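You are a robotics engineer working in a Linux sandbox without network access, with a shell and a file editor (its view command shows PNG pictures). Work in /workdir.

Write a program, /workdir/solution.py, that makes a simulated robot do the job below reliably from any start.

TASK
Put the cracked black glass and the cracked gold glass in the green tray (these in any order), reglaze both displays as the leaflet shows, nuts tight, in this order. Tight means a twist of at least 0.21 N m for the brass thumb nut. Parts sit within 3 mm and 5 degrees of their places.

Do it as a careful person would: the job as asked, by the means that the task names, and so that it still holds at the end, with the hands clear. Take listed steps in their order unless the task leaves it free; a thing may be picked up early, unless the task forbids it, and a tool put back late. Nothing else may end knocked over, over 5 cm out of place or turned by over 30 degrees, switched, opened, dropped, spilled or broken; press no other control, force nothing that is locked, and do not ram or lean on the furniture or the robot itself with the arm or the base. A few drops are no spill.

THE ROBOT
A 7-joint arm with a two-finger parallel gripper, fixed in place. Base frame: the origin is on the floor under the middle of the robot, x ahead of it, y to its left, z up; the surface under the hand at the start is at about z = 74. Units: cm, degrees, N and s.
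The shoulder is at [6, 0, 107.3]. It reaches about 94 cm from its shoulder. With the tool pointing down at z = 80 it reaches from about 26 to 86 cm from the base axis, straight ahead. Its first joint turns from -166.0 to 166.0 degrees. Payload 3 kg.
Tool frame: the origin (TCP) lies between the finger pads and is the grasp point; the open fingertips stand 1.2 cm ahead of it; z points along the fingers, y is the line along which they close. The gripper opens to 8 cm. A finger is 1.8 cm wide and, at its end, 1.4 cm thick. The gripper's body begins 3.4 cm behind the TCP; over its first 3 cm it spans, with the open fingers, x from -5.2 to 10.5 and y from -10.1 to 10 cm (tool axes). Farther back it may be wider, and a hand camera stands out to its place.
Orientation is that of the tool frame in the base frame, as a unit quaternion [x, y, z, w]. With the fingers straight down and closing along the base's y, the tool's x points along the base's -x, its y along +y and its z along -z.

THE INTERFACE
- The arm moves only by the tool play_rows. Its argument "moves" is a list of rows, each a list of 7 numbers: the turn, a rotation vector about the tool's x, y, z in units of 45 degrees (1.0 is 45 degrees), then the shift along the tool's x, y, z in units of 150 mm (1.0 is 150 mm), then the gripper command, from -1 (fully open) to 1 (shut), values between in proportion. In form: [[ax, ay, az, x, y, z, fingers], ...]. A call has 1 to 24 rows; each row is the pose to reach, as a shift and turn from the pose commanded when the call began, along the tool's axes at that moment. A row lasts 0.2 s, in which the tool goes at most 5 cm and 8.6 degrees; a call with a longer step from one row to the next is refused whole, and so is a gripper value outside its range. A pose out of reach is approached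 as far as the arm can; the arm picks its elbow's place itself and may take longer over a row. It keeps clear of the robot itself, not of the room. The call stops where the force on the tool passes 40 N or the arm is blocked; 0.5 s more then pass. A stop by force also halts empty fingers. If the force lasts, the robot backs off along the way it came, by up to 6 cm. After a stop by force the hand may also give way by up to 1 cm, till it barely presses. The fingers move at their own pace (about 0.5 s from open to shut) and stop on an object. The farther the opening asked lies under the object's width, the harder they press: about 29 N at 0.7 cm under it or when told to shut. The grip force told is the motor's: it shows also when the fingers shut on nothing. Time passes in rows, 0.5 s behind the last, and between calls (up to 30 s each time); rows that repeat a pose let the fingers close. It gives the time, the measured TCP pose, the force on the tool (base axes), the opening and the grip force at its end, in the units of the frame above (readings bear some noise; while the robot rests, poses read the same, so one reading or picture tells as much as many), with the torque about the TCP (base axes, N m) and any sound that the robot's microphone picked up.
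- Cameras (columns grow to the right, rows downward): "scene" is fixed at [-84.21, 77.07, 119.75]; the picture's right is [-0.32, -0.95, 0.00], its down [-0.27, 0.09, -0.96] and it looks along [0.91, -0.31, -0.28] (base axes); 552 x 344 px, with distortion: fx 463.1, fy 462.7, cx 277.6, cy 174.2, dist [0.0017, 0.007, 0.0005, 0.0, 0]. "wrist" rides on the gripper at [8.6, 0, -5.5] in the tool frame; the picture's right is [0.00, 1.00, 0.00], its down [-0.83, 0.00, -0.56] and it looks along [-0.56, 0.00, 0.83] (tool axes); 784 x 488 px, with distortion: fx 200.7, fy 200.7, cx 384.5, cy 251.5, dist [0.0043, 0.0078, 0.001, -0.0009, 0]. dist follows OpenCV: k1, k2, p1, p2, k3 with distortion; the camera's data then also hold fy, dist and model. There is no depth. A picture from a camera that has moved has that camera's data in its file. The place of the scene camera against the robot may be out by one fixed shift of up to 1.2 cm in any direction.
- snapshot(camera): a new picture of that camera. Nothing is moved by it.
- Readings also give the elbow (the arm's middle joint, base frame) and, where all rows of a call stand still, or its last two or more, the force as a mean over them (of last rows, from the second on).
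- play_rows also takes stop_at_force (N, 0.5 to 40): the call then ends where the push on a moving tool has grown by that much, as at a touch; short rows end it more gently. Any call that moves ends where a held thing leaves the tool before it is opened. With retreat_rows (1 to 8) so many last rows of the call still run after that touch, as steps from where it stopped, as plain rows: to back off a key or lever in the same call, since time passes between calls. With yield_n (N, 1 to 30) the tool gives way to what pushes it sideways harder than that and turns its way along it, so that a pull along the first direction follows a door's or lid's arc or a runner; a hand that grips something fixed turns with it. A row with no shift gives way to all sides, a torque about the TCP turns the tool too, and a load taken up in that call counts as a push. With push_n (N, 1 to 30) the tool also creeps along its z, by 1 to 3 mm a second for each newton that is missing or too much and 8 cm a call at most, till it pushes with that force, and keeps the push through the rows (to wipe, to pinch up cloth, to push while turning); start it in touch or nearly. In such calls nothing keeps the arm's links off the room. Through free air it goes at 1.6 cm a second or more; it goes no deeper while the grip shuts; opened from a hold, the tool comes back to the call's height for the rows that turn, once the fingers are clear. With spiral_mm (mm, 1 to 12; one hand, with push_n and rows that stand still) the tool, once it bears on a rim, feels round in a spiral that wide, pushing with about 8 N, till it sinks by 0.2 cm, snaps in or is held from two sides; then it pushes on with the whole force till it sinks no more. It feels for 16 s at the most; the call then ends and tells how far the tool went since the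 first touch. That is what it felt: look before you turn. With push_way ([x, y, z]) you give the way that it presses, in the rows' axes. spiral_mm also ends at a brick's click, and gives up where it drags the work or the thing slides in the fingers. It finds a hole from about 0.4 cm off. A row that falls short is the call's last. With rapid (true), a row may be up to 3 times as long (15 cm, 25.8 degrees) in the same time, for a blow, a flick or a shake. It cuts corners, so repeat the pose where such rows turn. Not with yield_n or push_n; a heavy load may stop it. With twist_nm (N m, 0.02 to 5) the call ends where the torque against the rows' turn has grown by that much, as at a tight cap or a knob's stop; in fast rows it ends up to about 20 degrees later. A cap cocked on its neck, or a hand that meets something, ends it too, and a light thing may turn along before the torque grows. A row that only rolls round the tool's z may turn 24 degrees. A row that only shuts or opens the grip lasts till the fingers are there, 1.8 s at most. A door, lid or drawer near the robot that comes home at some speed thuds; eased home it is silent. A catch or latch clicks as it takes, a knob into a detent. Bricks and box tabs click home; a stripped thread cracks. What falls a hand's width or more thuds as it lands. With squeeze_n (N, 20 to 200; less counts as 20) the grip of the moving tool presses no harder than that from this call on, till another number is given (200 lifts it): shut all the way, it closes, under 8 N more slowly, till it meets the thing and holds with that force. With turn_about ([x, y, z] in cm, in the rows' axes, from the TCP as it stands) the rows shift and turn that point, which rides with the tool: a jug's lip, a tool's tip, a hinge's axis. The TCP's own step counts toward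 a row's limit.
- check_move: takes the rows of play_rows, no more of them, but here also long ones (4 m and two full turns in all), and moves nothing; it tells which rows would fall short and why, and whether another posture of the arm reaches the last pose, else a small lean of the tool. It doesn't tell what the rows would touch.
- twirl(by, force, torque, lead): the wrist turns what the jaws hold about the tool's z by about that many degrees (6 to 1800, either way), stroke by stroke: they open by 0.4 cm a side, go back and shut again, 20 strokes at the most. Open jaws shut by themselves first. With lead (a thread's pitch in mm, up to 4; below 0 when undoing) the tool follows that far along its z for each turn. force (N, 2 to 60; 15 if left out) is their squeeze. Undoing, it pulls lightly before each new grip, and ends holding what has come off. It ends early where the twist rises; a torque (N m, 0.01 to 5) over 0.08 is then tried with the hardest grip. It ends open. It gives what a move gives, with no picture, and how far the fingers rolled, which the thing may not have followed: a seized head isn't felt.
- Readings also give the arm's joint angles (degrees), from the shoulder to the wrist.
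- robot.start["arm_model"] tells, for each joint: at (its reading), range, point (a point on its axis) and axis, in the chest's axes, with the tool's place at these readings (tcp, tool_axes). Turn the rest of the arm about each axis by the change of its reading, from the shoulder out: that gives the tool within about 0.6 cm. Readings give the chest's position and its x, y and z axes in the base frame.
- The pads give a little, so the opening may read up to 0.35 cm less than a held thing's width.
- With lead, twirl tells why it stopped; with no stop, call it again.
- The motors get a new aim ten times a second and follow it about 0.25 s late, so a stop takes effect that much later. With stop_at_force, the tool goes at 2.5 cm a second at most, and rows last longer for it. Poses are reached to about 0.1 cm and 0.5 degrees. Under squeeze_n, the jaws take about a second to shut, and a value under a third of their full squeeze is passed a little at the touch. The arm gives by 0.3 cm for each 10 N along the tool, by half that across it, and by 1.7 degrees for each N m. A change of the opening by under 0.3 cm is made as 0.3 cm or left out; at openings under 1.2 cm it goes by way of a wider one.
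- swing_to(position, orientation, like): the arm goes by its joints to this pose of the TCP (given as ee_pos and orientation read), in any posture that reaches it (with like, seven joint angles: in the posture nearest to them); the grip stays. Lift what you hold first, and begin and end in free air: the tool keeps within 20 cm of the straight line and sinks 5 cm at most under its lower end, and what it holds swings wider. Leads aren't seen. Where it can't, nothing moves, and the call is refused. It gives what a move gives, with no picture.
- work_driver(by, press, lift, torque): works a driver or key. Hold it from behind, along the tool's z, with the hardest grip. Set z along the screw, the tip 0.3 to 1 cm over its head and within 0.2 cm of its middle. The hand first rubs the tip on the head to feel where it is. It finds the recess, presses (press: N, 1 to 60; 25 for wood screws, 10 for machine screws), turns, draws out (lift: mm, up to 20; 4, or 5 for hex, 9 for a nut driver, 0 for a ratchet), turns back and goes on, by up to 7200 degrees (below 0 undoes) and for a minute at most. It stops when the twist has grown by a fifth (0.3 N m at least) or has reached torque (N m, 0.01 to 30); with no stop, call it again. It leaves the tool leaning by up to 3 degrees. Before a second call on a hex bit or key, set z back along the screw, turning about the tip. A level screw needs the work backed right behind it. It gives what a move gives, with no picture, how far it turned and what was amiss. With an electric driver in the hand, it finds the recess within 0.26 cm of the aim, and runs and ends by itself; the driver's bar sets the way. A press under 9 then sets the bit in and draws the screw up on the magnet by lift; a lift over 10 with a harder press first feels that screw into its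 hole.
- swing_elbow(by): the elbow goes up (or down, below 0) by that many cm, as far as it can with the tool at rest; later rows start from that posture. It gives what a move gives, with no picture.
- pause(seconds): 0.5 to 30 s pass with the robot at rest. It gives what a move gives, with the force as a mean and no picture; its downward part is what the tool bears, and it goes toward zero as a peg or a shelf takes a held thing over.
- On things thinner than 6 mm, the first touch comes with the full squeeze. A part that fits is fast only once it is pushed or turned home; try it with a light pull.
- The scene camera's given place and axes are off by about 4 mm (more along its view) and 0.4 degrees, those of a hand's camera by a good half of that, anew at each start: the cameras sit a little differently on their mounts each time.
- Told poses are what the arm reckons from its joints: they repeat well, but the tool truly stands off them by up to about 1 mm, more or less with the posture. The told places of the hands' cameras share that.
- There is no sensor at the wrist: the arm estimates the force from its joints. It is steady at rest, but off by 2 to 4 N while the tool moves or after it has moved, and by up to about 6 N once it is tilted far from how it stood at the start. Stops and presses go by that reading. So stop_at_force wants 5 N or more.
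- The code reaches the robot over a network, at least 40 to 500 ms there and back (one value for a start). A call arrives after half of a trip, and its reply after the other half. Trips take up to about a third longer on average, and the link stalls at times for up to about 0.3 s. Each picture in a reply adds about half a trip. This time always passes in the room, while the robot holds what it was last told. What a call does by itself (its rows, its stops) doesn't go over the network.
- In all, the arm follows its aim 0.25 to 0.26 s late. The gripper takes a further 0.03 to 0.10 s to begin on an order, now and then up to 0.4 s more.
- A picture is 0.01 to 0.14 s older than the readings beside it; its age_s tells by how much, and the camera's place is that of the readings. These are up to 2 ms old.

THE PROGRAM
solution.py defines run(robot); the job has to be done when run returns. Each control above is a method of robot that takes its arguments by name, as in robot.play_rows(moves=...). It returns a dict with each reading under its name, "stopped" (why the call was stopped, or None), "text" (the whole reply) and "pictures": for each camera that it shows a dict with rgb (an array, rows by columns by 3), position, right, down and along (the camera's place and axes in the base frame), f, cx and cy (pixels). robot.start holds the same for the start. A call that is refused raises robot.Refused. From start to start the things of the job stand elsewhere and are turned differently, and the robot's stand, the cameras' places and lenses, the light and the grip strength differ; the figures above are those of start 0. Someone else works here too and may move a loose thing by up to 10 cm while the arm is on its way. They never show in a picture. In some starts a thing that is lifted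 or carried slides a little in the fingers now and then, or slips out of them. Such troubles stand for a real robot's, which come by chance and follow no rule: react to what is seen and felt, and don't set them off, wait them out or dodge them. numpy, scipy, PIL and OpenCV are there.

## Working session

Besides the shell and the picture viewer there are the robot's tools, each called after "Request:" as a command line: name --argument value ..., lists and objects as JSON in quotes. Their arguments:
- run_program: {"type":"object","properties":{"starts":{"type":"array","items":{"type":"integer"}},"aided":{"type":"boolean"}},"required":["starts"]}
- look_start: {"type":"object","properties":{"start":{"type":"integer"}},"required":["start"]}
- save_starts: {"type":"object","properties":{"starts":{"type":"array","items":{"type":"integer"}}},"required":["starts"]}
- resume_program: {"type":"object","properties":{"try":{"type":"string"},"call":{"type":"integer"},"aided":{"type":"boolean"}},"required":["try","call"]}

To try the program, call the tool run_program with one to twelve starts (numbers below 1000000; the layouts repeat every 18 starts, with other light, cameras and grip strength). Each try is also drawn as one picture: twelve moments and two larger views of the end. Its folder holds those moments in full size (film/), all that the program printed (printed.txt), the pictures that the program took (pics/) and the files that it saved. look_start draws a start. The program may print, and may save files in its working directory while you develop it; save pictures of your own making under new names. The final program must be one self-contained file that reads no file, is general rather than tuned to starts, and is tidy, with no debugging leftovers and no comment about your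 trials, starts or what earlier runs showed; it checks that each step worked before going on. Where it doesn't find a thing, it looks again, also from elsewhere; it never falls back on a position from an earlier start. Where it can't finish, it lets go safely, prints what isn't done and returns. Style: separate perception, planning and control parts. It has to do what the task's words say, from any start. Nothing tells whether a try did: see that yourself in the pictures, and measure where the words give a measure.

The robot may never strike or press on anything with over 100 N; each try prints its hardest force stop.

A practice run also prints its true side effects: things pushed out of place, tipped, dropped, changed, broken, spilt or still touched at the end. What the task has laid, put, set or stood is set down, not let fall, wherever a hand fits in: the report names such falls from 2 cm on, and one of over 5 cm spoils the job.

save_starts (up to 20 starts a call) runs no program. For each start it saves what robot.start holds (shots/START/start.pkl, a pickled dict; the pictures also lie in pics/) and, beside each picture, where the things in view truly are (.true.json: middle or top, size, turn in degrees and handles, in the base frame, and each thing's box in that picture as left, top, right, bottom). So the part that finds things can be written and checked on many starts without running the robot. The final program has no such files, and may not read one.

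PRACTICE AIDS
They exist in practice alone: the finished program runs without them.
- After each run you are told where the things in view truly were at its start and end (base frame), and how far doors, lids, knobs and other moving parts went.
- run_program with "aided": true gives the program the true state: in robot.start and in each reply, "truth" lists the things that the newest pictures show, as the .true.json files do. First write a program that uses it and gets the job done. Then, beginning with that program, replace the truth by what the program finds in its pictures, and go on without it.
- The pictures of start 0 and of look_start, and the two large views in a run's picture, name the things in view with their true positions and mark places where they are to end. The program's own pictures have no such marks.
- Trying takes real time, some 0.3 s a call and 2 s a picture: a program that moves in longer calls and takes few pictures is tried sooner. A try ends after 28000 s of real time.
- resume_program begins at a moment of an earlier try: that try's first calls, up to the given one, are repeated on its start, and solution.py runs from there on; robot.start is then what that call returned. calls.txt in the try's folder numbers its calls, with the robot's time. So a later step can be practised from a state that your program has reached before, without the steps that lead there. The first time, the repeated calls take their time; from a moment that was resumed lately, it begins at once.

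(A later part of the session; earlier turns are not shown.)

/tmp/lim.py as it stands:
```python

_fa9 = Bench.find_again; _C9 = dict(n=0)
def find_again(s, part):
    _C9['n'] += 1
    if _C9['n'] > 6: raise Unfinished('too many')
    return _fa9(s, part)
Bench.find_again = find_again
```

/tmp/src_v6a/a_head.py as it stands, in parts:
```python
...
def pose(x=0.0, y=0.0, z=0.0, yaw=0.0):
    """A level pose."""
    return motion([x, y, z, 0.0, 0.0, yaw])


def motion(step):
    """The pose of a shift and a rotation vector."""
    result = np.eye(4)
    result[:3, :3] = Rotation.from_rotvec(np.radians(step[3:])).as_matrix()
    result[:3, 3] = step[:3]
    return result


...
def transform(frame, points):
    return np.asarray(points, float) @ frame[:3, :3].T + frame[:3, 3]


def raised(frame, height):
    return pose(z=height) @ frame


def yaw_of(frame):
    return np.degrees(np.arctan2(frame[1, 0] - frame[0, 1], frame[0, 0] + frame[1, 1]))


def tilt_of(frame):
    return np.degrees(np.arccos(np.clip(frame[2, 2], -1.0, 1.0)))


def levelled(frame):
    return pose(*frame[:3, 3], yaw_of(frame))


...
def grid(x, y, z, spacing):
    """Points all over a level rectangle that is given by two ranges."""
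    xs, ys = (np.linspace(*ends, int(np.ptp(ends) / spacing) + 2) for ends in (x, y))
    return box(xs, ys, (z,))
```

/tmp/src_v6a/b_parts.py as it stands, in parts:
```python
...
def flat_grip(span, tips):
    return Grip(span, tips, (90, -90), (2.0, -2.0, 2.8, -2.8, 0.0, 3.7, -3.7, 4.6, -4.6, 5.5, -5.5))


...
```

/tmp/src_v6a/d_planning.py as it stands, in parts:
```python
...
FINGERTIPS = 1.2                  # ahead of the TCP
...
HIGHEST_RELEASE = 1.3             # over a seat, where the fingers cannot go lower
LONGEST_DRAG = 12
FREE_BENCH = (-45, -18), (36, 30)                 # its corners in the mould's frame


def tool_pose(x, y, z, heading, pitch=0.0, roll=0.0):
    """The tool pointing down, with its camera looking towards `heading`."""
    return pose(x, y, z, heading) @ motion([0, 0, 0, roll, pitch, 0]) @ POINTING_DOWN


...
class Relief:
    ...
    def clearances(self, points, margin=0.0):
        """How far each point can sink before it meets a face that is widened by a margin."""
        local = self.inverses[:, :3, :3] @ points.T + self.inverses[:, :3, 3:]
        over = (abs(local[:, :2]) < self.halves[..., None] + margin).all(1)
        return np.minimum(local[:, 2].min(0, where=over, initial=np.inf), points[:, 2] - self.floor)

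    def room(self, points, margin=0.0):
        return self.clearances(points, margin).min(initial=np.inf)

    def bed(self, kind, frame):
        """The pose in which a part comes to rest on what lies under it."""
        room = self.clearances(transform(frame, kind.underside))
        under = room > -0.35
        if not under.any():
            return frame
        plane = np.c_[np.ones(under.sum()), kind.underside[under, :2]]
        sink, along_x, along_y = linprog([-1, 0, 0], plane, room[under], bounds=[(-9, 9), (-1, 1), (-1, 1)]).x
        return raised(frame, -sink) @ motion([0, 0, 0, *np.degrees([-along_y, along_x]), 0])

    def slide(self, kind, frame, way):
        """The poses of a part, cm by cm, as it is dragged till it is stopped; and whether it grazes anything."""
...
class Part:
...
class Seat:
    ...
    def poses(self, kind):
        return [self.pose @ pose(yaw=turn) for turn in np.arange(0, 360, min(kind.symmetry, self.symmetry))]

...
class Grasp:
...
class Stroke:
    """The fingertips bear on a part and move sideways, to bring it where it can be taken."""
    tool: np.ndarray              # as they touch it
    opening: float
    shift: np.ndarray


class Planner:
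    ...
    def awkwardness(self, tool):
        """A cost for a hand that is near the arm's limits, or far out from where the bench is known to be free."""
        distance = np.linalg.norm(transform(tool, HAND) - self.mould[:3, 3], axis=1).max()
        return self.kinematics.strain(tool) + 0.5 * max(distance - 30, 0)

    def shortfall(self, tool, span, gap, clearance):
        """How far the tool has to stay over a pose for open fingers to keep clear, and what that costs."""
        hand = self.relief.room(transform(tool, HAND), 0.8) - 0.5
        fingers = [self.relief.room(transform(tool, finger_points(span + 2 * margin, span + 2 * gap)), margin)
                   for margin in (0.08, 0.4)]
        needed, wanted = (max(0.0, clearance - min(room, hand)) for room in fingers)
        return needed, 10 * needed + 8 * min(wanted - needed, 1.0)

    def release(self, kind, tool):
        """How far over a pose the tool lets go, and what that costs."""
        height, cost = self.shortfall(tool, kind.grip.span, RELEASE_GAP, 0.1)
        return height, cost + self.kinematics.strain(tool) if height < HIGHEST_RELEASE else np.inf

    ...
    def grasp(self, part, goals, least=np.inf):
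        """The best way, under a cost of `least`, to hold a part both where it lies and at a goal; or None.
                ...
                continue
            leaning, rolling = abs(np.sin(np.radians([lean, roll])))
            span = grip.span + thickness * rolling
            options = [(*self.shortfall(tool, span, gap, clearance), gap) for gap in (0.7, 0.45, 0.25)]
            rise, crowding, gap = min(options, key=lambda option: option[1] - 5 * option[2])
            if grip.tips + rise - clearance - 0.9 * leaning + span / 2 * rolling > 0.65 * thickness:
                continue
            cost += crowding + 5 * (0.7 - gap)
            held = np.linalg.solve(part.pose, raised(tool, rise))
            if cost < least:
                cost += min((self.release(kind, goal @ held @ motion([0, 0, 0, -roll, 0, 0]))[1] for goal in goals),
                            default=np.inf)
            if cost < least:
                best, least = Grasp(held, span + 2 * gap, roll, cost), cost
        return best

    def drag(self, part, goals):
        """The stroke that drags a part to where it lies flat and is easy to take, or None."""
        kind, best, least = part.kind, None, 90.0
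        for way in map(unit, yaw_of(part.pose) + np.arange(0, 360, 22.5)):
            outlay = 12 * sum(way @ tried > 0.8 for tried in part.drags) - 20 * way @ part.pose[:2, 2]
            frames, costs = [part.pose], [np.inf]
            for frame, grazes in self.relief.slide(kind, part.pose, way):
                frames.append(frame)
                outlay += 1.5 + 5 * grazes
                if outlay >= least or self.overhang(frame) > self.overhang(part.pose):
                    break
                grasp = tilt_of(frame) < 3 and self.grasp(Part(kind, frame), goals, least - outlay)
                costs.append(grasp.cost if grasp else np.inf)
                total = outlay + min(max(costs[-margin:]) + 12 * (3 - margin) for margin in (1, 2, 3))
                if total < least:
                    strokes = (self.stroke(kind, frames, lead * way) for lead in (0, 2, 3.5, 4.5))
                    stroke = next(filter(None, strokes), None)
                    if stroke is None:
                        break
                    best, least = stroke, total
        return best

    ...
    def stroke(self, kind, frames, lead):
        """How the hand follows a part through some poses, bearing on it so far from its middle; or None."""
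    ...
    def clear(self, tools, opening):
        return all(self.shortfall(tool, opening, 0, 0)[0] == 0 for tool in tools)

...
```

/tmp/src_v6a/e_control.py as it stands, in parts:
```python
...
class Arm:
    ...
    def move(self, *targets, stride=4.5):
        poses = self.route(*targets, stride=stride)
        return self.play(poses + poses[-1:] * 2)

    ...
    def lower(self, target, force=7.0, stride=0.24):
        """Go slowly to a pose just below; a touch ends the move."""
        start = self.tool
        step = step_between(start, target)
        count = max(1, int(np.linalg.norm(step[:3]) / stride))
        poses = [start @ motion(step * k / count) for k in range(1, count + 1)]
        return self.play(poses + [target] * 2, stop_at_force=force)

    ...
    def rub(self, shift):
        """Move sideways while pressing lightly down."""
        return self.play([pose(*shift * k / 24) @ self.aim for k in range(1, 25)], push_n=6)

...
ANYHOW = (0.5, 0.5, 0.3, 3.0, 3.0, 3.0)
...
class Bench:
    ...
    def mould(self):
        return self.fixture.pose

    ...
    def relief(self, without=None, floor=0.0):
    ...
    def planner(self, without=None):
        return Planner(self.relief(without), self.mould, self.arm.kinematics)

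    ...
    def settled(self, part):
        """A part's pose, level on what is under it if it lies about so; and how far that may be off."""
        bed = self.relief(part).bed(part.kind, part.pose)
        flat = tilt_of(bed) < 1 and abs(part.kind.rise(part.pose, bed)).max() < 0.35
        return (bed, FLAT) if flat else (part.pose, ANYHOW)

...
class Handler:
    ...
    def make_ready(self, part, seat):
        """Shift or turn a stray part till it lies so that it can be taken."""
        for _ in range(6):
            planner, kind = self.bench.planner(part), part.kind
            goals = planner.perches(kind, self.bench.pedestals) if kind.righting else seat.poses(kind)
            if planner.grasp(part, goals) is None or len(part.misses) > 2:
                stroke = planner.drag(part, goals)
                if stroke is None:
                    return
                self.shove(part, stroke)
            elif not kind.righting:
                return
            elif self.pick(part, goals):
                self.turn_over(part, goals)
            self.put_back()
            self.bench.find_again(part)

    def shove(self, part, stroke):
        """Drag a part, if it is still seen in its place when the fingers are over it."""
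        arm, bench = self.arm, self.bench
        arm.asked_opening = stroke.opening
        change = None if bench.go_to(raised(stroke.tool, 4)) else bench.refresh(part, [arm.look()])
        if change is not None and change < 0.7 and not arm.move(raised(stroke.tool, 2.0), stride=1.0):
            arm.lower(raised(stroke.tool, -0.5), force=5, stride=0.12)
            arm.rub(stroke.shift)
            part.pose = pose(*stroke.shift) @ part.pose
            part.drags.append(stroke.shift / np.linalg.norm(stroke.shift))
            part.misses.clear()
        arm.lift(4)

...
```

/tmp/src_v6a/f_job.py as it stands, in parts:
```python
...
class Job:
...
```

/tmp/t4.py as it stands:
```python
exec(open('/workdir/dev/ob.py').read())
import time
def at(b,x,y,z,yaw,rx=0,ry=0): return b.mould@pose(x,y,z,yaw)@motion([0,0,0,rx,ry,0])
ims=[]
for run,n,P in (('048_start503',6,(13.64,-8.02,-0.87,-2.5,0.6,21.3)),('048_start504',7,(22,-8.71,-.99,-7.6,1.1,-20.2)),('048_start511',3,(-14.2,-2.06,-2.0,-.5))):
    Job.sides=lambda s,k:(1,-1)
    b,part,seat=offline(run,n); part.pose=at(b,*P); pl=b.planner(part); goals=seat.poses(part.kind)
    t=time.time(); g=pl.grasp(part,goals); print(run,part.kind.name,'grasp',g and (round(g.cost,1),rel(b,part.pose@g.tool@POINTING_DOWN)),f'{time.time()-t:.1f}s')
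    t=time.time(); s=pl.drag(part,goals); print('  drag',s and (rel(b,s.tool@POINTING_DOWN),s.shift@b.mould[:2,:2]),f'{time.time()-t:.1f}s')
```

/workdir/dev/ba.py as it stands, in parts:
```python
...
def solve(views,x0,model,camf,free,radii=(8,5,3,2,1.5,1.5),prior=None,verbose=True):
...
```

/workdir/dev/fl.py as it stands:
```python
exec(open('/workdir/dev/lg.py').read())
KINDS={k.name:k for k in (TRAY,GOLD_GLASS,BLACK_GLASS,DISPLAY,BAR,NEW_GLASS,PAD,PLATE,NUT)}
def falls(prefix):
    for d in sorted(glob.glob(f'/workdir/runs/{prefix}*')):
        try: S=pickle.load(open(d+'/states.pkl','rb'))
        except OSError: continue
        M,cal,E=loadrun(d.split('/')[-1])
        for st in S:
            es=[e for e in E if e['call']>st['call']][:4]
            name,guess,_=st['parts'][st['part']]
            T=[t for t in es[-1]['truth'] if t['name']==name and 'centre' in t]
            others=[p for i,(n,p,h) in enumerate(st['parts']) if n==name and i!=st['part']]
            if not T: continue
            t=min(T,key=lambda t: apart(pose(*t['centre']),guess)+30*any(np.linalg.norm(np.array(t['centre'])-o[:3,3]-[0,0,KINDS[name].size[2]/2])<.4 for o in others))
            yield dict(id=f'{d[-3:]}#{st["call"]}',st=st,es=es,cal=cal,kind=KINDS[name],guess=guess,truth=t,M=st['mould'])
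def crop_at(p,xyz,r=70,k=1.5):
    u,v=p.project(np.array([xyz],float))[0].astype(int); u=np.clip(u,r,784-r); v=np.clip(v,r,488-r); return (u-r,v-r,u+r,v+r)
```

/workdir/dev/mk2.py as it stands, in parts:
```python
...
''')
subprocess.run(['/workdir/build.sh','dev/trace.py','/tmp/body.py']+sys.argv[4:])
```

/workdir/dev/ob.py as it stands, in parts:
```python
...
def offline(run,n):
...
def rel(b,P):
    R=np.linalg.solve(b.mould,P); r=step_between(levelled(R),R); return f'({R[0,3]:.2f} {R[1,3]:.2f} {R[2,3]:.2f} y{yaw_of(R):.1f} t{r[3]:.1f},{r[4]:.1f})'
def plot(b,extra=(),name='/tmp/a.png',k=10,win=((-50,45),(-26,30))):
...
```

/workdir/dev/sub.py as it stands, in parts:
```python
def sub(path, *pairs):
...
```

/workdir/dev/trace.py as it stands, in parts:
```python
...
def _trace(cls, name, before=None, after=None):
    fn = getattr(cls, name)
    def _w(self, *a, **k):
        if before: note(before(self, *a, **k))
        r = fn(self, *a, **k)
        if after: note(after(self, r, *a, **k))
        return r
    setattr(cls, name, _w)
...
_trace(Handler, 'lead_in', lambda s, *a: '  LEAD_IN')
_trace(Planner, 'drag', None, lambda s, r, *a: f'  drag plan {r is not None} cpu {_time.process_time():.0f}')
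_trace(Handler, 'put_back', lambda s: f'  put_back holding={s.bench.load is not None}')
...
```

```bash
cd /workdir && cat > /tmp/t5.py <<'E'
exec(open('/workdir/dev/ob.py').read())
def at(b,x,y,z,yaw,rx=0,ry=0): return b.mould@pose(x,y,z,yaw)@motion([0,0,0,rx,ry,0])
Job.sides=lambda s,k:(1,-1)
b,part,seat=offline('048_start511',3); part.pose=at(b,-14.2,-2.06,-2.0,-.5); pl=b.planner(part); goals=seat.poses(part.kind); kind=part.kind
for way in map(unit, yaw_of(part.pose) + np.arange(0, 360, 22.5)):
    frames=[part.pose]; s=''
    for frame,gr in pl.relief.slide(kind,part.pose,way):
        frames.append(frame); g=pl.grasp(Part(kind,frame),goals,90)
        st=[pl.stroke(kind,frames,l*way) is not None for l in (0,2,3.5,4.5)]
        s+=f' {"g" if gr else ""}{g.cost if g else np.inf:.0f}/{"".join("01"[k] for k in st)}'
    print((way@b.mould[:2,:2]).round(2),s)
plot(b)
E
python3 /tmp/t5.py
```

```text
[ 1.   -0.01] 
[0.93 0.37] 
[0.71 0.7 ] 
[0.39 0.92]  ginf/0000
[0.01 1.  ]  ginf/0000 ginf/0000 ginf/0000 ginf/0000
[-0.37  0.93] 
[-0.7   0.71] 
[-0.92  0.39] 
[-1.    0.01] 
[-0.93 -0.37] 
[-0.71 -0.7 ] 
[-0.39 -0.92] 
[-0.01 -1.  ]  ginf/0011 ginf/0011 ginf/0011 ginf/0011 ginf/0011 g40/0011 g35/0010 ginf/0000
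[ 0.37 -0.93]  ginf/0000
[ 0.7  -0.71] 
[ 0.92 -0.39] 
```

View /tmp/a.png

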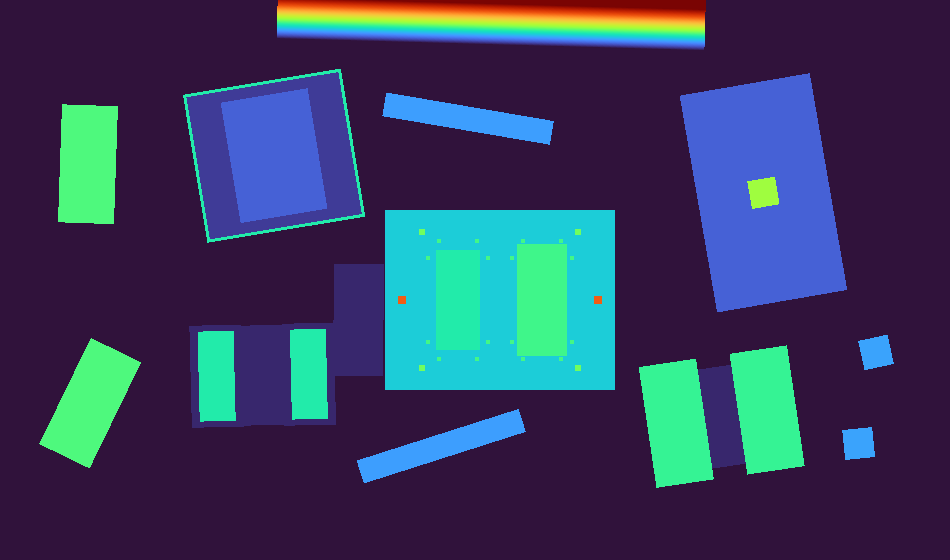

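```bash
cd /workdir && sed -i 's/kind, best, least = part.kind, None, 90.0/kind, best, least = part.kind, None, 140.0/' src/d_planning.py && python3 /tmp/t4.py && YAW=0 OLD=1 python3 dev/mk2.py 048_start511 3 1 /tmp/lim.py
```

```text
048_start503 new white glass grasp None 0.2s
  drag ('(13.71 -8.03 0.52 y165.0 t-0.0,-0.0)', array([-0.47, -8.99])) 0.2s
048_start504 new white glass grasp None 0.2s
  drag ('(21.93 -8.70 0.40 y0.1 t-0.0,-0.0)', array([0.86, 5.95])) 1.5s
048_start511 bare display grasp None 0.2s
  drag ('(-14.23 -5.56 -0.60 y15.0 t-0.0,-0.0)', array([-0.05, -7.  ])) 2.9s
1866 solution.py
['tray', 'glass', 'glass', 'pad', 'pad', 'glass', 'display', 'bar', 'bar', 'nut', 'nut', 'plate', 'glass', 'display'] 6 2
```

Request:
resume_program --try "048_start511" --call 148 --aided true

```text
start 511: the program ran to its end; ended at 394 s after 80 calls; force stops 1, the hardest at 51 N; side effects: none; picture: runs/052_start511/film.png
truly, at the start (base frame, cm): cracked black glass middle [14.8, 49.5, 76.8], turned -44.0 degrees; scrap top [33.2, 60.0, 74.4], turned -36.0 degrees; cracked gold glass middle [21.4, 43.1, 76.8], turned -44.0 degrees; bare display middle [13.7, 48.3, 76.6], turned -44.0 degrees; new white glass middle [42.9, 12.5, 76.6], turned -37.0 degrees; orange press pad middle [2.8, 55.3, 76.7], turned -71.0 degrees; black guide bar middle [49.7, 48.8, 74.7], turned -55.0 degrees; bare display middle [20.3, 42.0, 76.6], turned -44.0 degrees; new white glass middle [50.3, 7.0, 76.6], turned -37.0 degrees; orange press pad middle [19.5, 72.5, 76.7], turned -47.0 degrees; black guide bar middle [24.6, 27.5, 74.7], turned -27.0 degrees; clear press plate middle [65.5, 22.7, 75.7], turned -125.0 degrees; brass thumb nut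 middle [54.4, -1.8, 74.7], turned 34.0 degrees; brass thumb nut middle [62.0, 3.3, 74.7], turned -77.0 degrees; bonding mould middle [39.2, 33.7, 76.8], turned -45.0 degrees; display rest middle [17.0, 45.2, 75.2], turned -44.0 degrees
truly, at the end (base frame, cm): cracked black glass middle [32.1, 60.8, 74.7], turned -35.0 degrees; scrap top [33.2, 60.0, 74.4], turned -35.0 degrees; cracked gold glass middle [34.5, 58.2, 74.5], turned -35.0 degrees; bare display middle [36.2, 36.7, 76.7], turned -45.0 degrees; new white glass middle [42.9, 12.5, 76.6], turned -37.0 degrees; orange press pad middle [2.8, 55.3, 76.7], turned -71.0 degrees; black guide bar middle [49.7, 48.8, 74.7], turned -55.0 degrees; bare display middle [42.1, 30.6, 76.7], turned -45.0 degrees; new white glass middle [50.3, 7.0, 76.6], turned -37.0 degrees; orange press pad middle [19.5, 72.5, 76.7], turned -47.0 degrees; black guide bar middle [24.6, 27.5, 74.7], turned -27.0 degrees; clear press plate middle [65.5, 22.7, 75.7], turned -125.0 degrees; brass thumb nut middle [54.4, -1.8, 74.7], turned 34.0 degrees; brass thumb nut middle [62.0, 3.3, 74.7], turned -77.0 degrees; bonding mould middle [39.2, 33.7, 76.8], turned -45.0 degrees; display rest middle [16.7, 45.4, 75.2], turned -44.0 degrees
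Stopped: enough. Not done: set the guide bars on their dowels; lay the new glasses; lay the press pads; set the press plate over the studs; put the nuts on the studs; tighten the nuts.
```

```bash
cd /workdir && cut -c1-190 runs/052_start511/trace.txt; YAW=-5 OLD=1 python3 dev/mk2.py 048_start504 7 1 /tmp/lim.py
```

```text
start
  LOOK_FOR bare display #1
   found (-14.24 -2.08 -2.01 y-0.6 t-0.7,0.7) m0.66 DISPLAY TRUTH (-14.26 -1.91 -1.90 y0.0) tilt 0
   taken as DISPLAY (-14.24 -2.08 -2.01 y-0.6 t-0.7,0.7)
  locate bonding mould
  #15 locate       (-0.04 -0.01 -0.01 y-0.0 t-0.1,0.0) m0.84 moved 0.04/0.1 err[-0.1  -0.11]
   same
  drag plan True cpu 7
  SHOVE #15 (-14.27 -5.58 -0.57 y15.0 t-0.0,-0.0) by [-0.07 -7.  ]
  #18 refresh      (-14.16 -2.01 -2.07 y-0.1 t-0.3,-0.2) m0.74 moved 0.11/1.1 err[-0.01 -0.15]
  #20 STOP lower<_lower<shove: in row 18: the force on the tool changed by as much as was ask F=[-3.3, -0.6, -0.9] w=1.97
  put_back holding=False
  LOOK_FOR bare display #22
   found (-14.37 -9.07 -2.03 y0.5 t-0.5,0.8) m0.87 DISPLAY TRUTH (-14.33 -8.91 -1.90 y0.0) tilt 0
   taken as DISPLAY (-14.37 -9.07 -2.03 y0.5 t-0.5,0.8)
bare display at (-14.37 -9.07 -2.03 y0.5 t-0.5,0.8) t=314.9 #32
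  #35 refresh      (-14.41 -9.18 -1.89 y0.4 t-1.0,0.3) m0.92 moved 0.19/0.7 err[-0.25 -0.13]
  grasp h90 [-0.01 -4.61 -0.14] lean 0 open 6.3
  #38 STOP lower<_lower<pick: in row 4: the force on the tool changed by as much as was aske F=[-1.9, -0.7, -0.4] w=6.36
  #39 refresh      (-14.43 -9.18 -1.90 y0.5 t-0.9,0.3) m0.88 moved 0.02/0.2 err[-0.26 -0.12]
  put_back holding=False
  LOOK_FOR bare display #40
   found (-14.34 -9.05 -2.03 y0.6 t-0.0,0.6) m0.85 DISPLAY TRUTH (-14.33 -8.91 -1.90 y0.0) tilt 0
   taken as DISPLAY (-14.34 -9.05 -2.03 y0.6 t-0.0,0.6)
  locate bonding mould
  #54 locate       (-0.03 0.00 -0.03 y0.0 t-0.0,0.0) m0.87 moved 0.04/0.1 err[-0.09 -0.11]
   same
  #58 refresh      (-14.32 -9.02 -1.83 y0.3 t1.8,-0.1) m0.81 moved 0.20/2.0 err[-0.07 -0.08]
  grasp h-90 [-0.01 -4.6  -0.12] lean 0 open 6.3
  #64 refresh      (-14.34 -9.06 -1.90 y0.5 t1.3,-0.2) m0.73 moved 0.08/0.5 err[-0.11 -0.1 ]
  #65 STOP set_opening<pick<transfer: in row 1: the force on the tool passed its limit at 51 N (the  F=[-2.7, 1.4, -1.9] w=5.29
  #69 measure_hold (-4.16 0.01 2.69 y-0.6 t-1.4,0.2) m0.78 moved 0.12/1.8 err[-0.   -0.09] hold[4.54 0.04 1.39]
  #72 measure_hold (-4.21 0.02 1.19 y0.0 t-0.1,-0.1) m0.77 moved 0.00/0.0 err[-0.03 -0.14] hold[4.54 0.03 1.4 ]
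  #74 measure_hold (-4.22 0.01 0.89 y0.1 t-0.1,-0.1) m0.82 moved 0.00/0.0 err[-0.04 -0.14] hold[4.54 0.04 1.4 ]
  #77 check        (-4.21 0.03 0.57 y0.0 t-0.4,-0.1) m0.87 moved 0.03/0.3 err[-0.02 -0.13]
  put_back holding=False
real 132s cpu 17s pictures 30
1866 solution.py
['tray', 'glass', 'glass', 'pad', 'pad', 'glass', 'display', 'bar', 'bar', 'nut', 'nut', 'plate', 'glass', 'display'] 6 2
```

Request:
resume_program --try "048_start504" --call 365 --aided true

```text
start 504: the program ran to its end; ended at 904 s after 111 calls; force stops 4, the hardest at 99 N; side effects: none; picture: runs/053_start504/film.png
truly, at the start (base frame, cm): cracked black glass middle [14.1, 47.9, 76.8], turned -59.0 degrees; scrap top [30.2, 59.8, 74.4], turned 132.0 degrees; cracked gold glass middle [18.8, 40.0, 76.8], turned -59.0 degrees; bare display middle [12.8, 47.1, 76.6], turned -59.0 degrees; new white glass middle [45.7, 15.6, 76.6], turned -53.0 degrees; orange press pad middle [6.9, 56.6, 76.7], turned -20.0 degrees; black guide bar middle [54.4, 40.1, 74.7], turned -30.0 degrees; bare display middle [17.5, 39.2, 76.6], turned -59.0 degrees; new white glass middle [51.3, 8.3, 76.6], turned -53.0 degrees; orange press pad middle [18.6, 67.9, 76.7], turned -56.0 degrees; black guide bar middle [28.2, 21.6, 74.7], turned -55.0 degrees; clear press plate middle [69.1, 22.5, 75.7], turned -36.0 degrees; brass thumb nut middle [65.1, 8.4, 74.7], turned 166.0 degrees; brass thumb nut middle [57.5, -3.8, 74.7], turned 20.0 degrees; new glass rest middle [48.5, 12.0, 75.2], turned -53.0 degrees; bonding mould middle [39.2, 33.7, 76.8], turned -45.0 degrees
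truly, at the end (base frame, cm): cracked black glass middle [31.2, 58.7, 74.7], turned -47.0 degrees; scrap top [30.2, 59.8, 74.4], turned 132.0 degrees; cracked gold glass middle [29.2, 60.9, 74.5], turned -48.0 degrees; bare display middle [36.2, 36.7, 76.7], turned -45.0 degrees; new white glass middle [42.2, 30.8, 76.9], turned -44.0 degrees; orange press pad middle [6.9, 56.6, 76.7], turned -20.0 degrees; black guide bar middle [43.7, 38.3, 76.7], turned -45.0 degrees; bare display middle [42.2, 30.7, 76.7], turned -45.0 degrees; new white glass middle [58.0, 12.9, 75.2], turned -120.0 degrees; orange press pad middle [18.6, 67.9, 76.7], turned -56.0 degrees; black guide bar middle [34.7, 29.1, 76.7], turned 135.0 degrees; clear press plate middle [69.4, 22.9, 75.7], turned -37.0 degrees; brass thumb nut middle [65.1, 8.4, 74.7], turned 166.0 degrees; brass thumb nut middle [57.5, -3.8, 74.7], turned 20.0 degrees; new glass rest middle [58.0, 12.9, 75.2], turned -120.0 degrees; bonding mould middle [39.2, 33.7, 76.8], turned -45.0 degrees
Stopped: too many. Not done: lay the new glasses; lay the press pads; set the press plate over the studs; put the nuts on the studs; tighten the nuts.
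```

```bash
cd /workdir && cut -c1-190 runs/053_start504/trace.txt
```

```text
start
  LOOK_FOR new white glass #1
   found (22.01 -8.71 -0.99 y-7.6 t0.7,-21.7) m0.76 NEW_GLASS TRUTH (21.82 -8.73 -0.83 y-7.9) tilt 17
   taken as NEW_GLASS (22.01 -8.71 -0.99 y-7.6 t0.7,-21.7)
  locate bonding mould
  #15 locate       (-0.02 -0.00 -0.03 y0.0 t-0.1,0.1) m0.71 moved 0.04/0.1 err[ 0.07 -0.06]
   same
  drag plan True cpu 8
  SHOVE #15 (21.94 -8.70 0.40 y-14.9 t0.0,-0.0) by [0.87 5.95]
  #18 refresh      (21.94 -8.77 -0.89 y-7.6 t0.1,-16.9) m0.59 moved 0.14/4.8 err[ 0.06 -0.11]
  #20 STOP lower<_lower<shove: in row 21: the force on the tool changed by as much as was ask F=[0.7, 2.4, 0.6] w=2.18
  put_back holding=False
  LOOK_FOR new white glass #22
   found (24.29 -4.62 -0.94 y-14.7 t0.2,-18.6) m0.76 NEW_GLASS TRUTH (24.22 -4.63 -0.83 y-14.9) tilt 17
   taken as NEW_GLASS (24.29 -4.62 -0.94 y-14.7 t0.2,-18.6)
  drag plan True cpu 13
  SHOVE #32 (24.23 -4.60 0.45 y-29.9 t-0.0,-0.0) by [-0.95  1.72]
  #34 refresh      (24.25 -4.67 -0.87 y-14.6 t0.1,-16.7) m0.62 moved 0.09/1.8 err[-0.   -0.06]
  #36 STOP lower<_lower<shove: in row 20: the force on the tool changed by as much as was ask F=[-0.8, 0.5, 0.7] w=2.18
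  #37 STOP rub<shove<make_ready: in row 8: the force on the tool passed its limit at 40 N (the  F=[1.1, 0.2, 0.8] w=2.18
  put_back holding=False
  LOOK_FOR new white glass #38
   found (26.05 -4.15 -0.77 y-29.8 t-0.8,-12.6) m0.69 NEW_GLASS TRUTH (25.98 -4.13 -0.83 y-29.9) tilt 17
   taken as NEW_GLASS (26.05 -4.15 -0.77 y-29.8 t-0.8,-12.6)
new white glass at (26.05 -4.15 -0.77 y-29.8 t-0.8,-12.6) t=761.5 #48
  #51 refresh      (26.15 -4.24 -0.95 y-29.7 t0.5,-17.0) m0.71 moved 0.23/4.6 err[ 0.04 -0.2 ]
  grasp h90 [ 0.09  1.99 -0.33] lean 0 open 7.2
  #53 STOP settle<pick<transfer: in row 2: the force on the tool passed its limit at 52 N (the  F=[-1.6, 1.1, 5.2] w=7.22
  #54 refresh      (26.13 -4.23 -0.88 y-29.5 t0.5,-12.9) m0.38 moved 0.08/4.1 err[-0.18 -0.58]
  put_back holding=False
  LOOK_FOR new white glass #55
   found (25.96 -3.79 -0.92 y-29.1 t0.1,-17.5) m0.67 NEW_GLASS TRUTH (25.77 -3.77 -0.83 y-28.9) tilt 17
   taken as NEW_GLASS (25.96 -3.79 -0.92 y-29.1 t0.1,-17.5)
  locate bonding mould
  #69 locate       (-0.02 -0.03 -0.05 y0.0 t-0.1,0.1) m0.71 moved 0.06/0.1 err[ 0.05 -0.08]
   same
  drag plan True cpu 21
  SHOVE #69 (25.91 -3.76 0.47 y105.1 t-0.0,-0.0) by [-1.93  0.21]
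  #72 refresh      (26.03 -3.83 -0.96 y-29.4 t0.3,-19.6) m0.70 moved 0.09/2.2 err[ 0.15 -0.22]
  #74 STOP lower<_lower<shove: in row 17: the force on the tool changed by as much as was ask F=[0.7, 0.1, 4.0] w=2.18
  #75 STOP rub<shove<make_ready: in row 11: the force on the tool passed its limit at 99 N (the F=[0.6, 1.0, 3.5] w=2.18
  put_back holding=False
  LOOK_FOR new white glass #76
   found (26.44 -3.01 -1.01 y-37.8 t0.7,-21.3) m0.70 NEW_GLASS TRUTH (26.33 -2.92 -0.83 y-37.9) tilt 17
   taken as NEW_GLASS (26.44 -3.01 -1.01 y-37.8 t0.7,-21.3)
  drag plan True cpu 26
  SHOVE #86 (26.38 -2.96 0.37 y105.1 t-0.0,-0.0) by [-1.42  2.57]
  #88 refresh      (26.54 -3.06 -0.91 y-37.8 t0.2,-19.6) m0.71 moved 0.16/1.8 err[ 0.05 -0.24]
  #90 STOP lower<_lower<shove: in row 15: the force on the tool passed its limit at 40 N (the F=[1.5, 0.4, 1.5] w=2.18
  put_back holding=False
  LOOK_FOR new white glass #92
   found (27.06 -1.85 -0.95 y-74.7 t-0.0,-21.1) m0.70 NEW_GLASS TRUTH (26.90 -1.79 -0.83 y-74.9 ) tilt 17
   taken as NEW_GLASS (27.06 -1.85 -0.95 y-74.7 t-0.0,-21.1)
  drag plan True cpu 30
  SHOVE #102 (27.04 -1.78 0.43 y105.1 t-0.0,-0.0) by [1.51 2.54]
  #104 refresh      (27.09 -1.92 -0.88 y-74.4 t-0.4,-18.9) m0.67 moved 0.11/2.2 err[ 0.04 -0.23]
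  #106 STOP lower<_lower<shove: in row 20: the force on the tool changed by as much as was ask F=[1.6, 0.7, -0.3] w=2.18
  put_back holding=False
  put_back holding=False
real 221s cpu 30s pictures 42
```

```bash
cd /workdir && cat > /tmp/e.py <<'E'
exec(open('/workdir/dev/sub.py').read())
sub('src/d_planning.py',
('''    """The fingertips bear on a part and move sideways, to bring it where it can be taken."""
    tool: np.ndarray              # as they touch it
    opening: float
    shift: np.ndarray
''','''    """The fingertips move a part sideways, to bring it where it can be taken."""
    tool: np.ndarray              # as they begin
    opening: float
    shift: np.ndarray
    bearing: bool = True          # whether they bear on its top; if not, they push its end
'''),
('''    def drag(self, part, goals):
''','''    def shift(self, part, goals):
        """The stroke that frees a part, or None. One that is wedged would jam if the fingers bore on it."""
        kind = part.kind
        sides = (transform(part.pose, grid((x, x), kind.ranges[1], kind.size[2], 0.5)) for x in kind.ranges[0])
        wedged = tilt_of(part.pose) > 8 and all(self.relief.room(side, 0.5) < -0.1 for side in sides)
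        return self.push(part, goals) if wedged else self.drag(part, goals)

    def push(self, part, goals):
        """The stroke that pushes a part by one end till the other can be taken, or None."""
        kind, best, least = part.kind, None, np.inf
        for turn, length in product((0, 180), (1.5, 2.5, 3.5, 4.5)):
            frame = part.pose @ pose(yaw=turn)
            way, end = levelled(frame)[:2, 1], kind.size[1] / 2
            ahead = transform(frame, grid((-2, 2), (end, end + length + 0.5), 0, 0.5))
            grasp = self.relief.room(ahead) > -0.3 and self.grasp(Part(kind, pose(*length * way) @ part.pose), goals)
            for side, reach in ((90, 0.9), (0, 1.4), (180, 1.4)) if grasp else ():
                tool = tool_pose(*transform(frame, (0, -end - reach - 0.6, 0)), yaw_of(frame) + side)
                tools = [pose(*way * s, FINGERTIPS - 0.5) @ tool for s in np.linspace(0, length + 0.6, 6)]
                cost = grasp.cost + self.awkwardness(tools[0]) + length
                if cost < least and self.clear(tools, 0):
                    best, least = Stroke(tools[0], 0, way * (length + 0.6), bearing=False), cost
        return best

    def drag(self, part, goals):
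'''))
sub('src/e_control.py',
('''        """Go slowly to a pose just below; a touch ends the move."""''','''        """Go slowly to a pose nearby; a touch ends the move."""'''),
('''for k in range(1, 25)], push_n=6)''','''for k in range(1, 25)], push_n=6, stop_at_force=15)'''),
("stroke = planner.drag(part, goals)","stroke = planner.shift(part, goals)"),
('''        """Drag a part, if it''','''        """Drag or push a part, if it'''),
('''            arm.lower(raised(stroke.tool, -0.5), force=5, stride=0.12)
            arm.rub(stroke.shift)
''','''            if stroke.bearing:
                arm.lower(raised(stroke.tool, -0.5), force=5, stride=0.12)
                arm.rub(stroke.shift)
            elif not arm.lower(stroke.tool):
                arm.lower(pose(*stroke.shift) @ stroke.tool, force=10)
'''))
sub('dev/trace.py',("_trace(Planner, 'drag', None, lambda s, r, *a: f'  drag plan {r is not None} cpu","_trace(Planner, 'shift', None, lambda s, r, *a: f'  drag plan {r and r.bearing} cpu"))
E
python3 /tmp/e.py; sed -i 's/s=pl.drag(part,goals)/s=pl.shift(part,goals)/; s/s.shift@b.mould\[:2,:2\])/s.shift@b.mould[:2,:2],s.bearing)/' /tmp/t4.py; python3 /tmp/t4.py
```

```text
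048_start503 new white glass grasp None 0.2s
  drag ('(13.71 -8.03 0.52 y165.0 t-0.0,-0.0)', array([-0.47, -8.99]), True) 0.3s
048_start504 new white glass grasp None 0.2s
  drag None 1.4s
048_start511 bare display grasp None 0.2s
  drag ('(-14.23 -5.56 -0.60 y15.0 t-0.0,-0.0)', array([-0.05, -7.  ]), True) 2.9s
```

```bash
cd /workdir && cat > /tmp/t6.py <<'E'
exec(open('/workdir/dev/ob.py').read())
def at(b,x,y,z,yaw,rx=0,ry=0): return b.mould@pose(x,y,z,yaw)@motion([0,0,0,rx,ry,0])
Job.sides=lambda s,k:(1,-1)
b,part,seat=offline('048_start504',7); print([rel(b,p) for p in b.pedestals[:2]]); 
for P in ((22,-8.71,-.99,-7.6,1.1,-20.2),(21.85,-8.73,-.93,-7.9,0,-17),(21.94,-8.77,-.89,-7.6,0.1,-16.9)):
  part.pose=at(b,*P); pl=b.planner(part); goals=seat.poses(part.kind); kind=part.kind
  for turn, length in product((0, 180), (1.5, 2.5, 3.5, 4.5)):
    frame = part.pose @ pose(yaw=turn)
    way, end = levelled(frame)[:2, 1], kind.size[1] / 2
    ahead = transform(frame, grid((-2, 2), (end, end + length + 0.5), 0, 0.5))
    g=pl.grasp(Part(kind, pose(*length * way) @ part.pose), goals); s=''
    for side, reach in ((90, 0.9), (0, 1.4), (180, 1.4)):
        tool = tool_pose(*transform(frame, (0, -end - reach - 0.6, 0)), yaw_of(frame) + side)
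        tools = [pose(*way * s, FINGERTIPS - 0.5) @ tool for s in np.linspace(0, length + 0.6, 6)]
        s+=f' | {pl.awkwardness(tools[0]):.0f} {max(pl.shortfall(t,0,0,0)[0] for t in tools):.2f}'
    print(turn,length,f'{pl.relief.room(ahead):.2f}',g and round(g.cost),s)
E
python3 /tmp/t6.py
```

```text
['(26.44 -9.34 0.50 y-7.5 t0.0,-0.0)', '(17.28 -8.13 0.50 y-7.4 t0.0,-0.0)']
0 1.5 0.43 None  | 4 0.13 | 4 0.00 | 5 0.00
0 2.5 0.43 None  | 4 0.13 | 4 0.00 | 5 0.00
0 3.5 0.43 None  | 4 0.13 | 4 0.00 | 5 0.00
0 4.5 0.43 None  | 4 0.13 | 4 0.00 | 5 0.00
180 1.5 0.17 None  | 12 0.00 | 3 0.00 | 2 0.00
180 2.5 0.15 None  | 12 0.00 | 3 0.00 | 2 0.00
180 3.5 0.13 None  | 12 0.00 | 3 0.00 | 2 0.00
180 4.5 0.11 None  | 12 0.00 | 3 0.00 | 2 0.00
0 1.5 0.49 None  | 4 0.00 | 4 0.00 | 5 0.00
0 2.5 0.49 None  | 4 0.00 | 4 0.00 | 5 0.00
0 3.5 0.49 None  | 4 0.00 | 4 0.00 | 5 0.00
0 4.5 0.49 None  | 4 0.00 | 4 0.00 | 5 0.00
180 1.5 0.49 None  | 11 0.00 | 3 0.00 | 2 0.00
180 2.5 0.49 None  | 11 0.00 | 3 0.00 | 2 0.00
180 3.5 0.49 None  | 11 0.00 | 3 0.00 | 2 0.00
180 4.5 0.49 None  | 11 0.00 | 3 0.00 | 2 0.00
0 1.5 0.54 None  | 4 0.00 | 4 0.00 | 5 0.00
0 2.5 0.54 None  | 4 0.00 | 4 0.00 | 5 0.00
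0 3.5 0.54 None  | 4 0.00 | 4 0.00 | 5 0.00
0 4.5 0.54 None  | 4 0.00 | 4 0.00 | 5 0.00
180 1.5 0.51 None  | 12 0.00 | 3 0.00 | 2 0.00
180 2.5 0.51 None  | 12 0.00 | 3 0.00 | 2 0.00
180 3.5 0.51 None  | 12 0.00 | 3 0.00 | 2 0.00
180 4.5 0.51 None  | 12 0.00 | 3 0.00 | 2 0.00
```

```bash
cd /workdir && cat > /tmp/e.py <<'E'
exec(open('/workdir/dev/sub.py').read())
sub('src/b_parts.py',("4.6, -4.6, 5.5, -5.5))","4.6, -4.6, 5.5, -5.5), (0, 8, -8))"))
sub('src/d_planning.py',
('''            held = np.linalg.solve(part.pose, raised(tool, rise))
''','''            held, squared = np.linalg.solve(part.pose, raised(tool, rise)), roll if thickness > 1 else 0
'''),
('''                cost += min((self.release(kind, goal @ held @ motion([0, 0, 0, -roll, 0, 0]))[1] for goal in goals),
                            default=np.inf)
''','''                cost += min((self.release(kind, goal @ held @ motion([0, 0, 0, -squared, 0, 0]))[1]
                             for goal in goals), default=np.inf)
'''),
("Grasp(held, span + 2 * gap, roll, cost)","Grasp(held, span + 2 * gap, squared, cost)"))
E
python3 /tmp/e.py; python3 /tmp/t6.py | head -17; python3 /tmp/t4.py; YAW=-5 OLD=1 python3 dev/mk2.py 048_start504 7 1 /tmp/lim.py
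```

```text
['(26.44 -9.34 0.50 y-7.5 t0.0,-0.0)', '(17.28 -8.13 0.50 y-7.4 t0.0,-0.0)']
0 1.5 0.43 None  | 4 0.13 | 4 0.00 | 5 0.00
0 2.5 0.43 None  | 4 0.13 | 4 0.00 | 5 0.00
0 3.5 0.43 None  | 4 0.13 | 4 0.00 | 5 0.00
0 4.5 0.43 None  | 4 0.13 | 4 0.00 | 5 0.00
180 1.5 0.17 None  | 12 0.00 | 3 0.00 | 2 0.00
180 2.5 0.15 None  | 12 0.00 | 3 0.00 | 2 0.00
180 3.5 0.13 None  | 12 0.00 | 3 0.00 | 2 0.00
180 4.5 0.11 None  | 12 0.00 | 3 0.00 | 2 0.00
0 1.5 0.49 None  | 4 0.00 | 4 0.00 | 5 0.00
0 2.5 0.49 34  | 4 0.00 | 4 0.00 | 5 0.00
0 3.5 0.49 31  | 4 0.00 | 4 0.00 | 5 0.00
0 4.5 0.49 22  | 4 0.00 | 4 0.00 | 5 0.00
180 1.5 0.49 None  | 11 0.00 | 3 0.00 | 2 0.00
180 2.5 0.49 39  | 11 0.00 | 3 0.00 | 2 0.00
180 3.5 0.49 34  | 11 0.00 | 3 0.00 | 2 0.00
180 4.5 0.49 25  | 11 0.00 | 3 0.00 | 2 0.00
048_start503 new white glass grasp None 0.5s
  drag ('(13.71 -8.03 0.52 y165.0 t-0.0,-0.0)', array([-0.47, -8.99]), True) 0.2s
048_start504 new white glass grasp None 0.5s
  drag None 4.0s
048_start511 bare display grasp None 0.5s
  drag ('(-14.23 -5.56 -0.60 y15.0 t-0.0,-0.0)', array([-0.05, -7.  ]), True) 7.6s
1893 solution.py
['tray', 'glass', 'glass', 'pad', 'pad', 'glass', 'display', 'bar', 'bar', 'nut', 'nut', 'plate', 'glass', 'display'] 6 2
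```

```bash
cd /workdir && cat > /tmp/e.py <<'E'
exec(open('/workdir/dev/sub.py').read())
sub('src/d_planning.py',
('''    def bed(self, kind, frame):
''','''    def emerged(self, kind, frame):
        """A pose, raised by as much as it dips into what lies under it."""
        room = self.clearances(transform(frame, kind.underside))
        return raised(frame, -room.min(where=room > -0.35, initial=0.0))

    def bed(self, kind, frame):
'''))
sub('src/e_control.py',
('''        bed = self.relief(part).bed(part.kind, part.pose)
''','''        relief = self.relief(part)
        bed = relief.bed(part.kind, part.pose)
'''),("if flat else (part.pose, ANYHOW)","if flat else (relief.emerged(part.kind, part.pose), ANYHOW)"))
E
python3 /tmp/e.py; sed -i 's/part.pose=at(b,\*P); pl/part.pose=at(b,*P); part.pose=b.settled(part)[0]; print(rel(b,part.pose)); pl/' /tmp/t4.py; python3 /tmp/t4.py;  YAW=-5 OLD=1 python3 dev/mk2.py 048_start504 7 1 /tmp/lim.py
```

```text
(13.64 -8.02 -0.68 y-2.5 t0.6,21.3)
048_start503 new white glass grasp None 0.6s
  drag ('(13.71 -8.03 0.70 y165.0 t-0.0,-0.0)', array([-0.47, -8.99]), True) 0.2s
(22.00 -8.71 -0.71 y-7.6 t1.1,-20.2)
048_start504 new white glass grasp None 0.5s
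  drag ('(21.02 -16.25 -0.15 y82.4 t-0.0,-0.0)', array([0.67, 5.06]), False) 3.3s
(-14.20 -2.06 -1.80 y-0.5 t0.0,0.0)
048_start511 bare display grasp None 0.6s
  drag ('(-14.23 -5.56 -0.40 y15.0 t-0.0,-0.0)', array([-0.05, -7.  ]), True) 11.8s
1899 solution.py
['tray', 'glass', 'glass', 'pad', 'pad', 'glass', 'display', 'bar', 'bar', 'nut', 'nut', 'plate', 'glass', 'display'] 6 2
```

```bash
cd /workdir && cat > /tmp/e.py <<'E'
exec(open('/workdir/dev/sub.py').read())
sub('src/d_planning.py',("LONGEST_DRAG = 12\n","LONGEST_DRAG = 12\nLEANING = 8                       # the tilt from which a part is taken to lean on something\n"),
("wedged = tilt_of(part.pose) > 8 and","wedged = tilt_of(part.pose) > LEANING and"))
sub('src/e_control.py',
('''        bed = relief.bed(part.kind, part.pose)
''','''        if tilt_of(part.pose) > LEANING:
            return relief.emerged(part.kind, part.pose), ANYHOW
        bed = relief.bed(part.kind, part.pose)
'''),("if flat else (relief.emerged(part.kind, part.pose), ANYHOW)","if flat else (part.pose, ANYHOW)"))
E
python3 /tmp/e.py; YAW=-5 OLD=1 python3 dev/mk2.py 048_start504 7 1 /tmp/lim.py
```

```text
1902 solution.py
['tray', 'glass', 'glass', 'pad', 'pad', 'glass', 'display', 'bar', 'bar', 'nut', 'nut', 'plate', 'glass', 'display'] 6 2
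```

Request:
resume_program --try "048_start504" --call 365 --aided true

```text
start 504: the program ran to its end; ended at 905 s after 122 calls; force stops 4, the hardest at 51 N; side effects: none; picture: runs/054_start504/film.png
truly, at the start (base frame, cm): cracked black glass middle [14.1, 47.9, 76.8], turned -59.0 degrees; scrap top [30.2, 59.8, 74.4], turned 132.0 degrees; cracked gold glass middle [18.8, 40.0, 76.8], turned -59.0 degrees; bare display middle [12.8, 47.1, 76.6], turned -59.0 degrees; new white glass middle [45.7, 15.6, 76.6], turned -53.0 degrees; orange press pad middle [6.9, 56.6, 76.7], turned -20.0 degrees; black guide bar middle [54.4, 40.1, 74.7], turned -30.0 degrees; bare display middle [17.5, 39.2, 76.6], turned -59.0 degrees; new white glass middle [51.3, 8.3, 76.6], turned -53.0 degrees; orange press pad middle [18.6, 67.9, 76.7], turned -56.0 degrees; black guide bar middle [28.2, 21.6, 74.7], turned -55.0 degrees; clear press plate middle [69.1, 22.5, 75.7], turned -36.0 degrees; brass thumb nut middle [65.1, 8.4, 74.7], turned 166.0 degrees; brass thumb nut middle [57.5, -3.8, 74.7], turned 20.0 degrees; new glass rest middle [48.5, 12.0, 75.2], turned -53.0 degrees; bonding mould middle [39.2, 33.7, 76.8], turned -45.0 degrees
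truly, at the end (base frame, cm): cracked black glass middle [31.2, 58.7, 74.7], turned -47.0 degrees; scrap top [30.2, 59.8, 74.4], turned 132.0 degrees; cracked gold glass middle [29.2, 60.9, 74.5], turned -48.0 degrees; bare display middle [36.2, 36.7, 76.7], turned -45.0 degrees; new white glass middle [42.2, 30.8, 76.9], turned -44.0 degrees; orange press pad middle [6.9, 56.6, 76.7], turned -20.0 degrees; black guide bar middle [43.7, 38.3, 76.7], turned -45.0 degrees; bare display middle [42.2, 30.7, 76.7], turned -45.0 degrees; new white glass middle [52.0, 14.7, 75.2], turned -49.0 degrees; orange press pad middle [18.6, 67.9, 76.7], turned -56.0 degrees; black guide bar middle [34.7, 29.1, 76.7], turned 135.0 degrees; clear press plate middle [69.1, 22.5, 75.7], turned -36.0 degrees; brass thumb nut middle [65.1, 8.4, 74.7], turned 166.0 degrees; brass thumb nut middle [57.5, -3.8, 74.7], turned 20.0 degrees; new glass rest middle [50.4, 13.2, 75.2], turned -49.0 degrees; bonding mould middle [39.2, 33.7, 76.8], turned -45.0 degrees
Stopped: too many. Not done: lay the new glasses; lay the press pads; set the press plate over the studs; put the nuts on the studs; tighten the nuts.
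```

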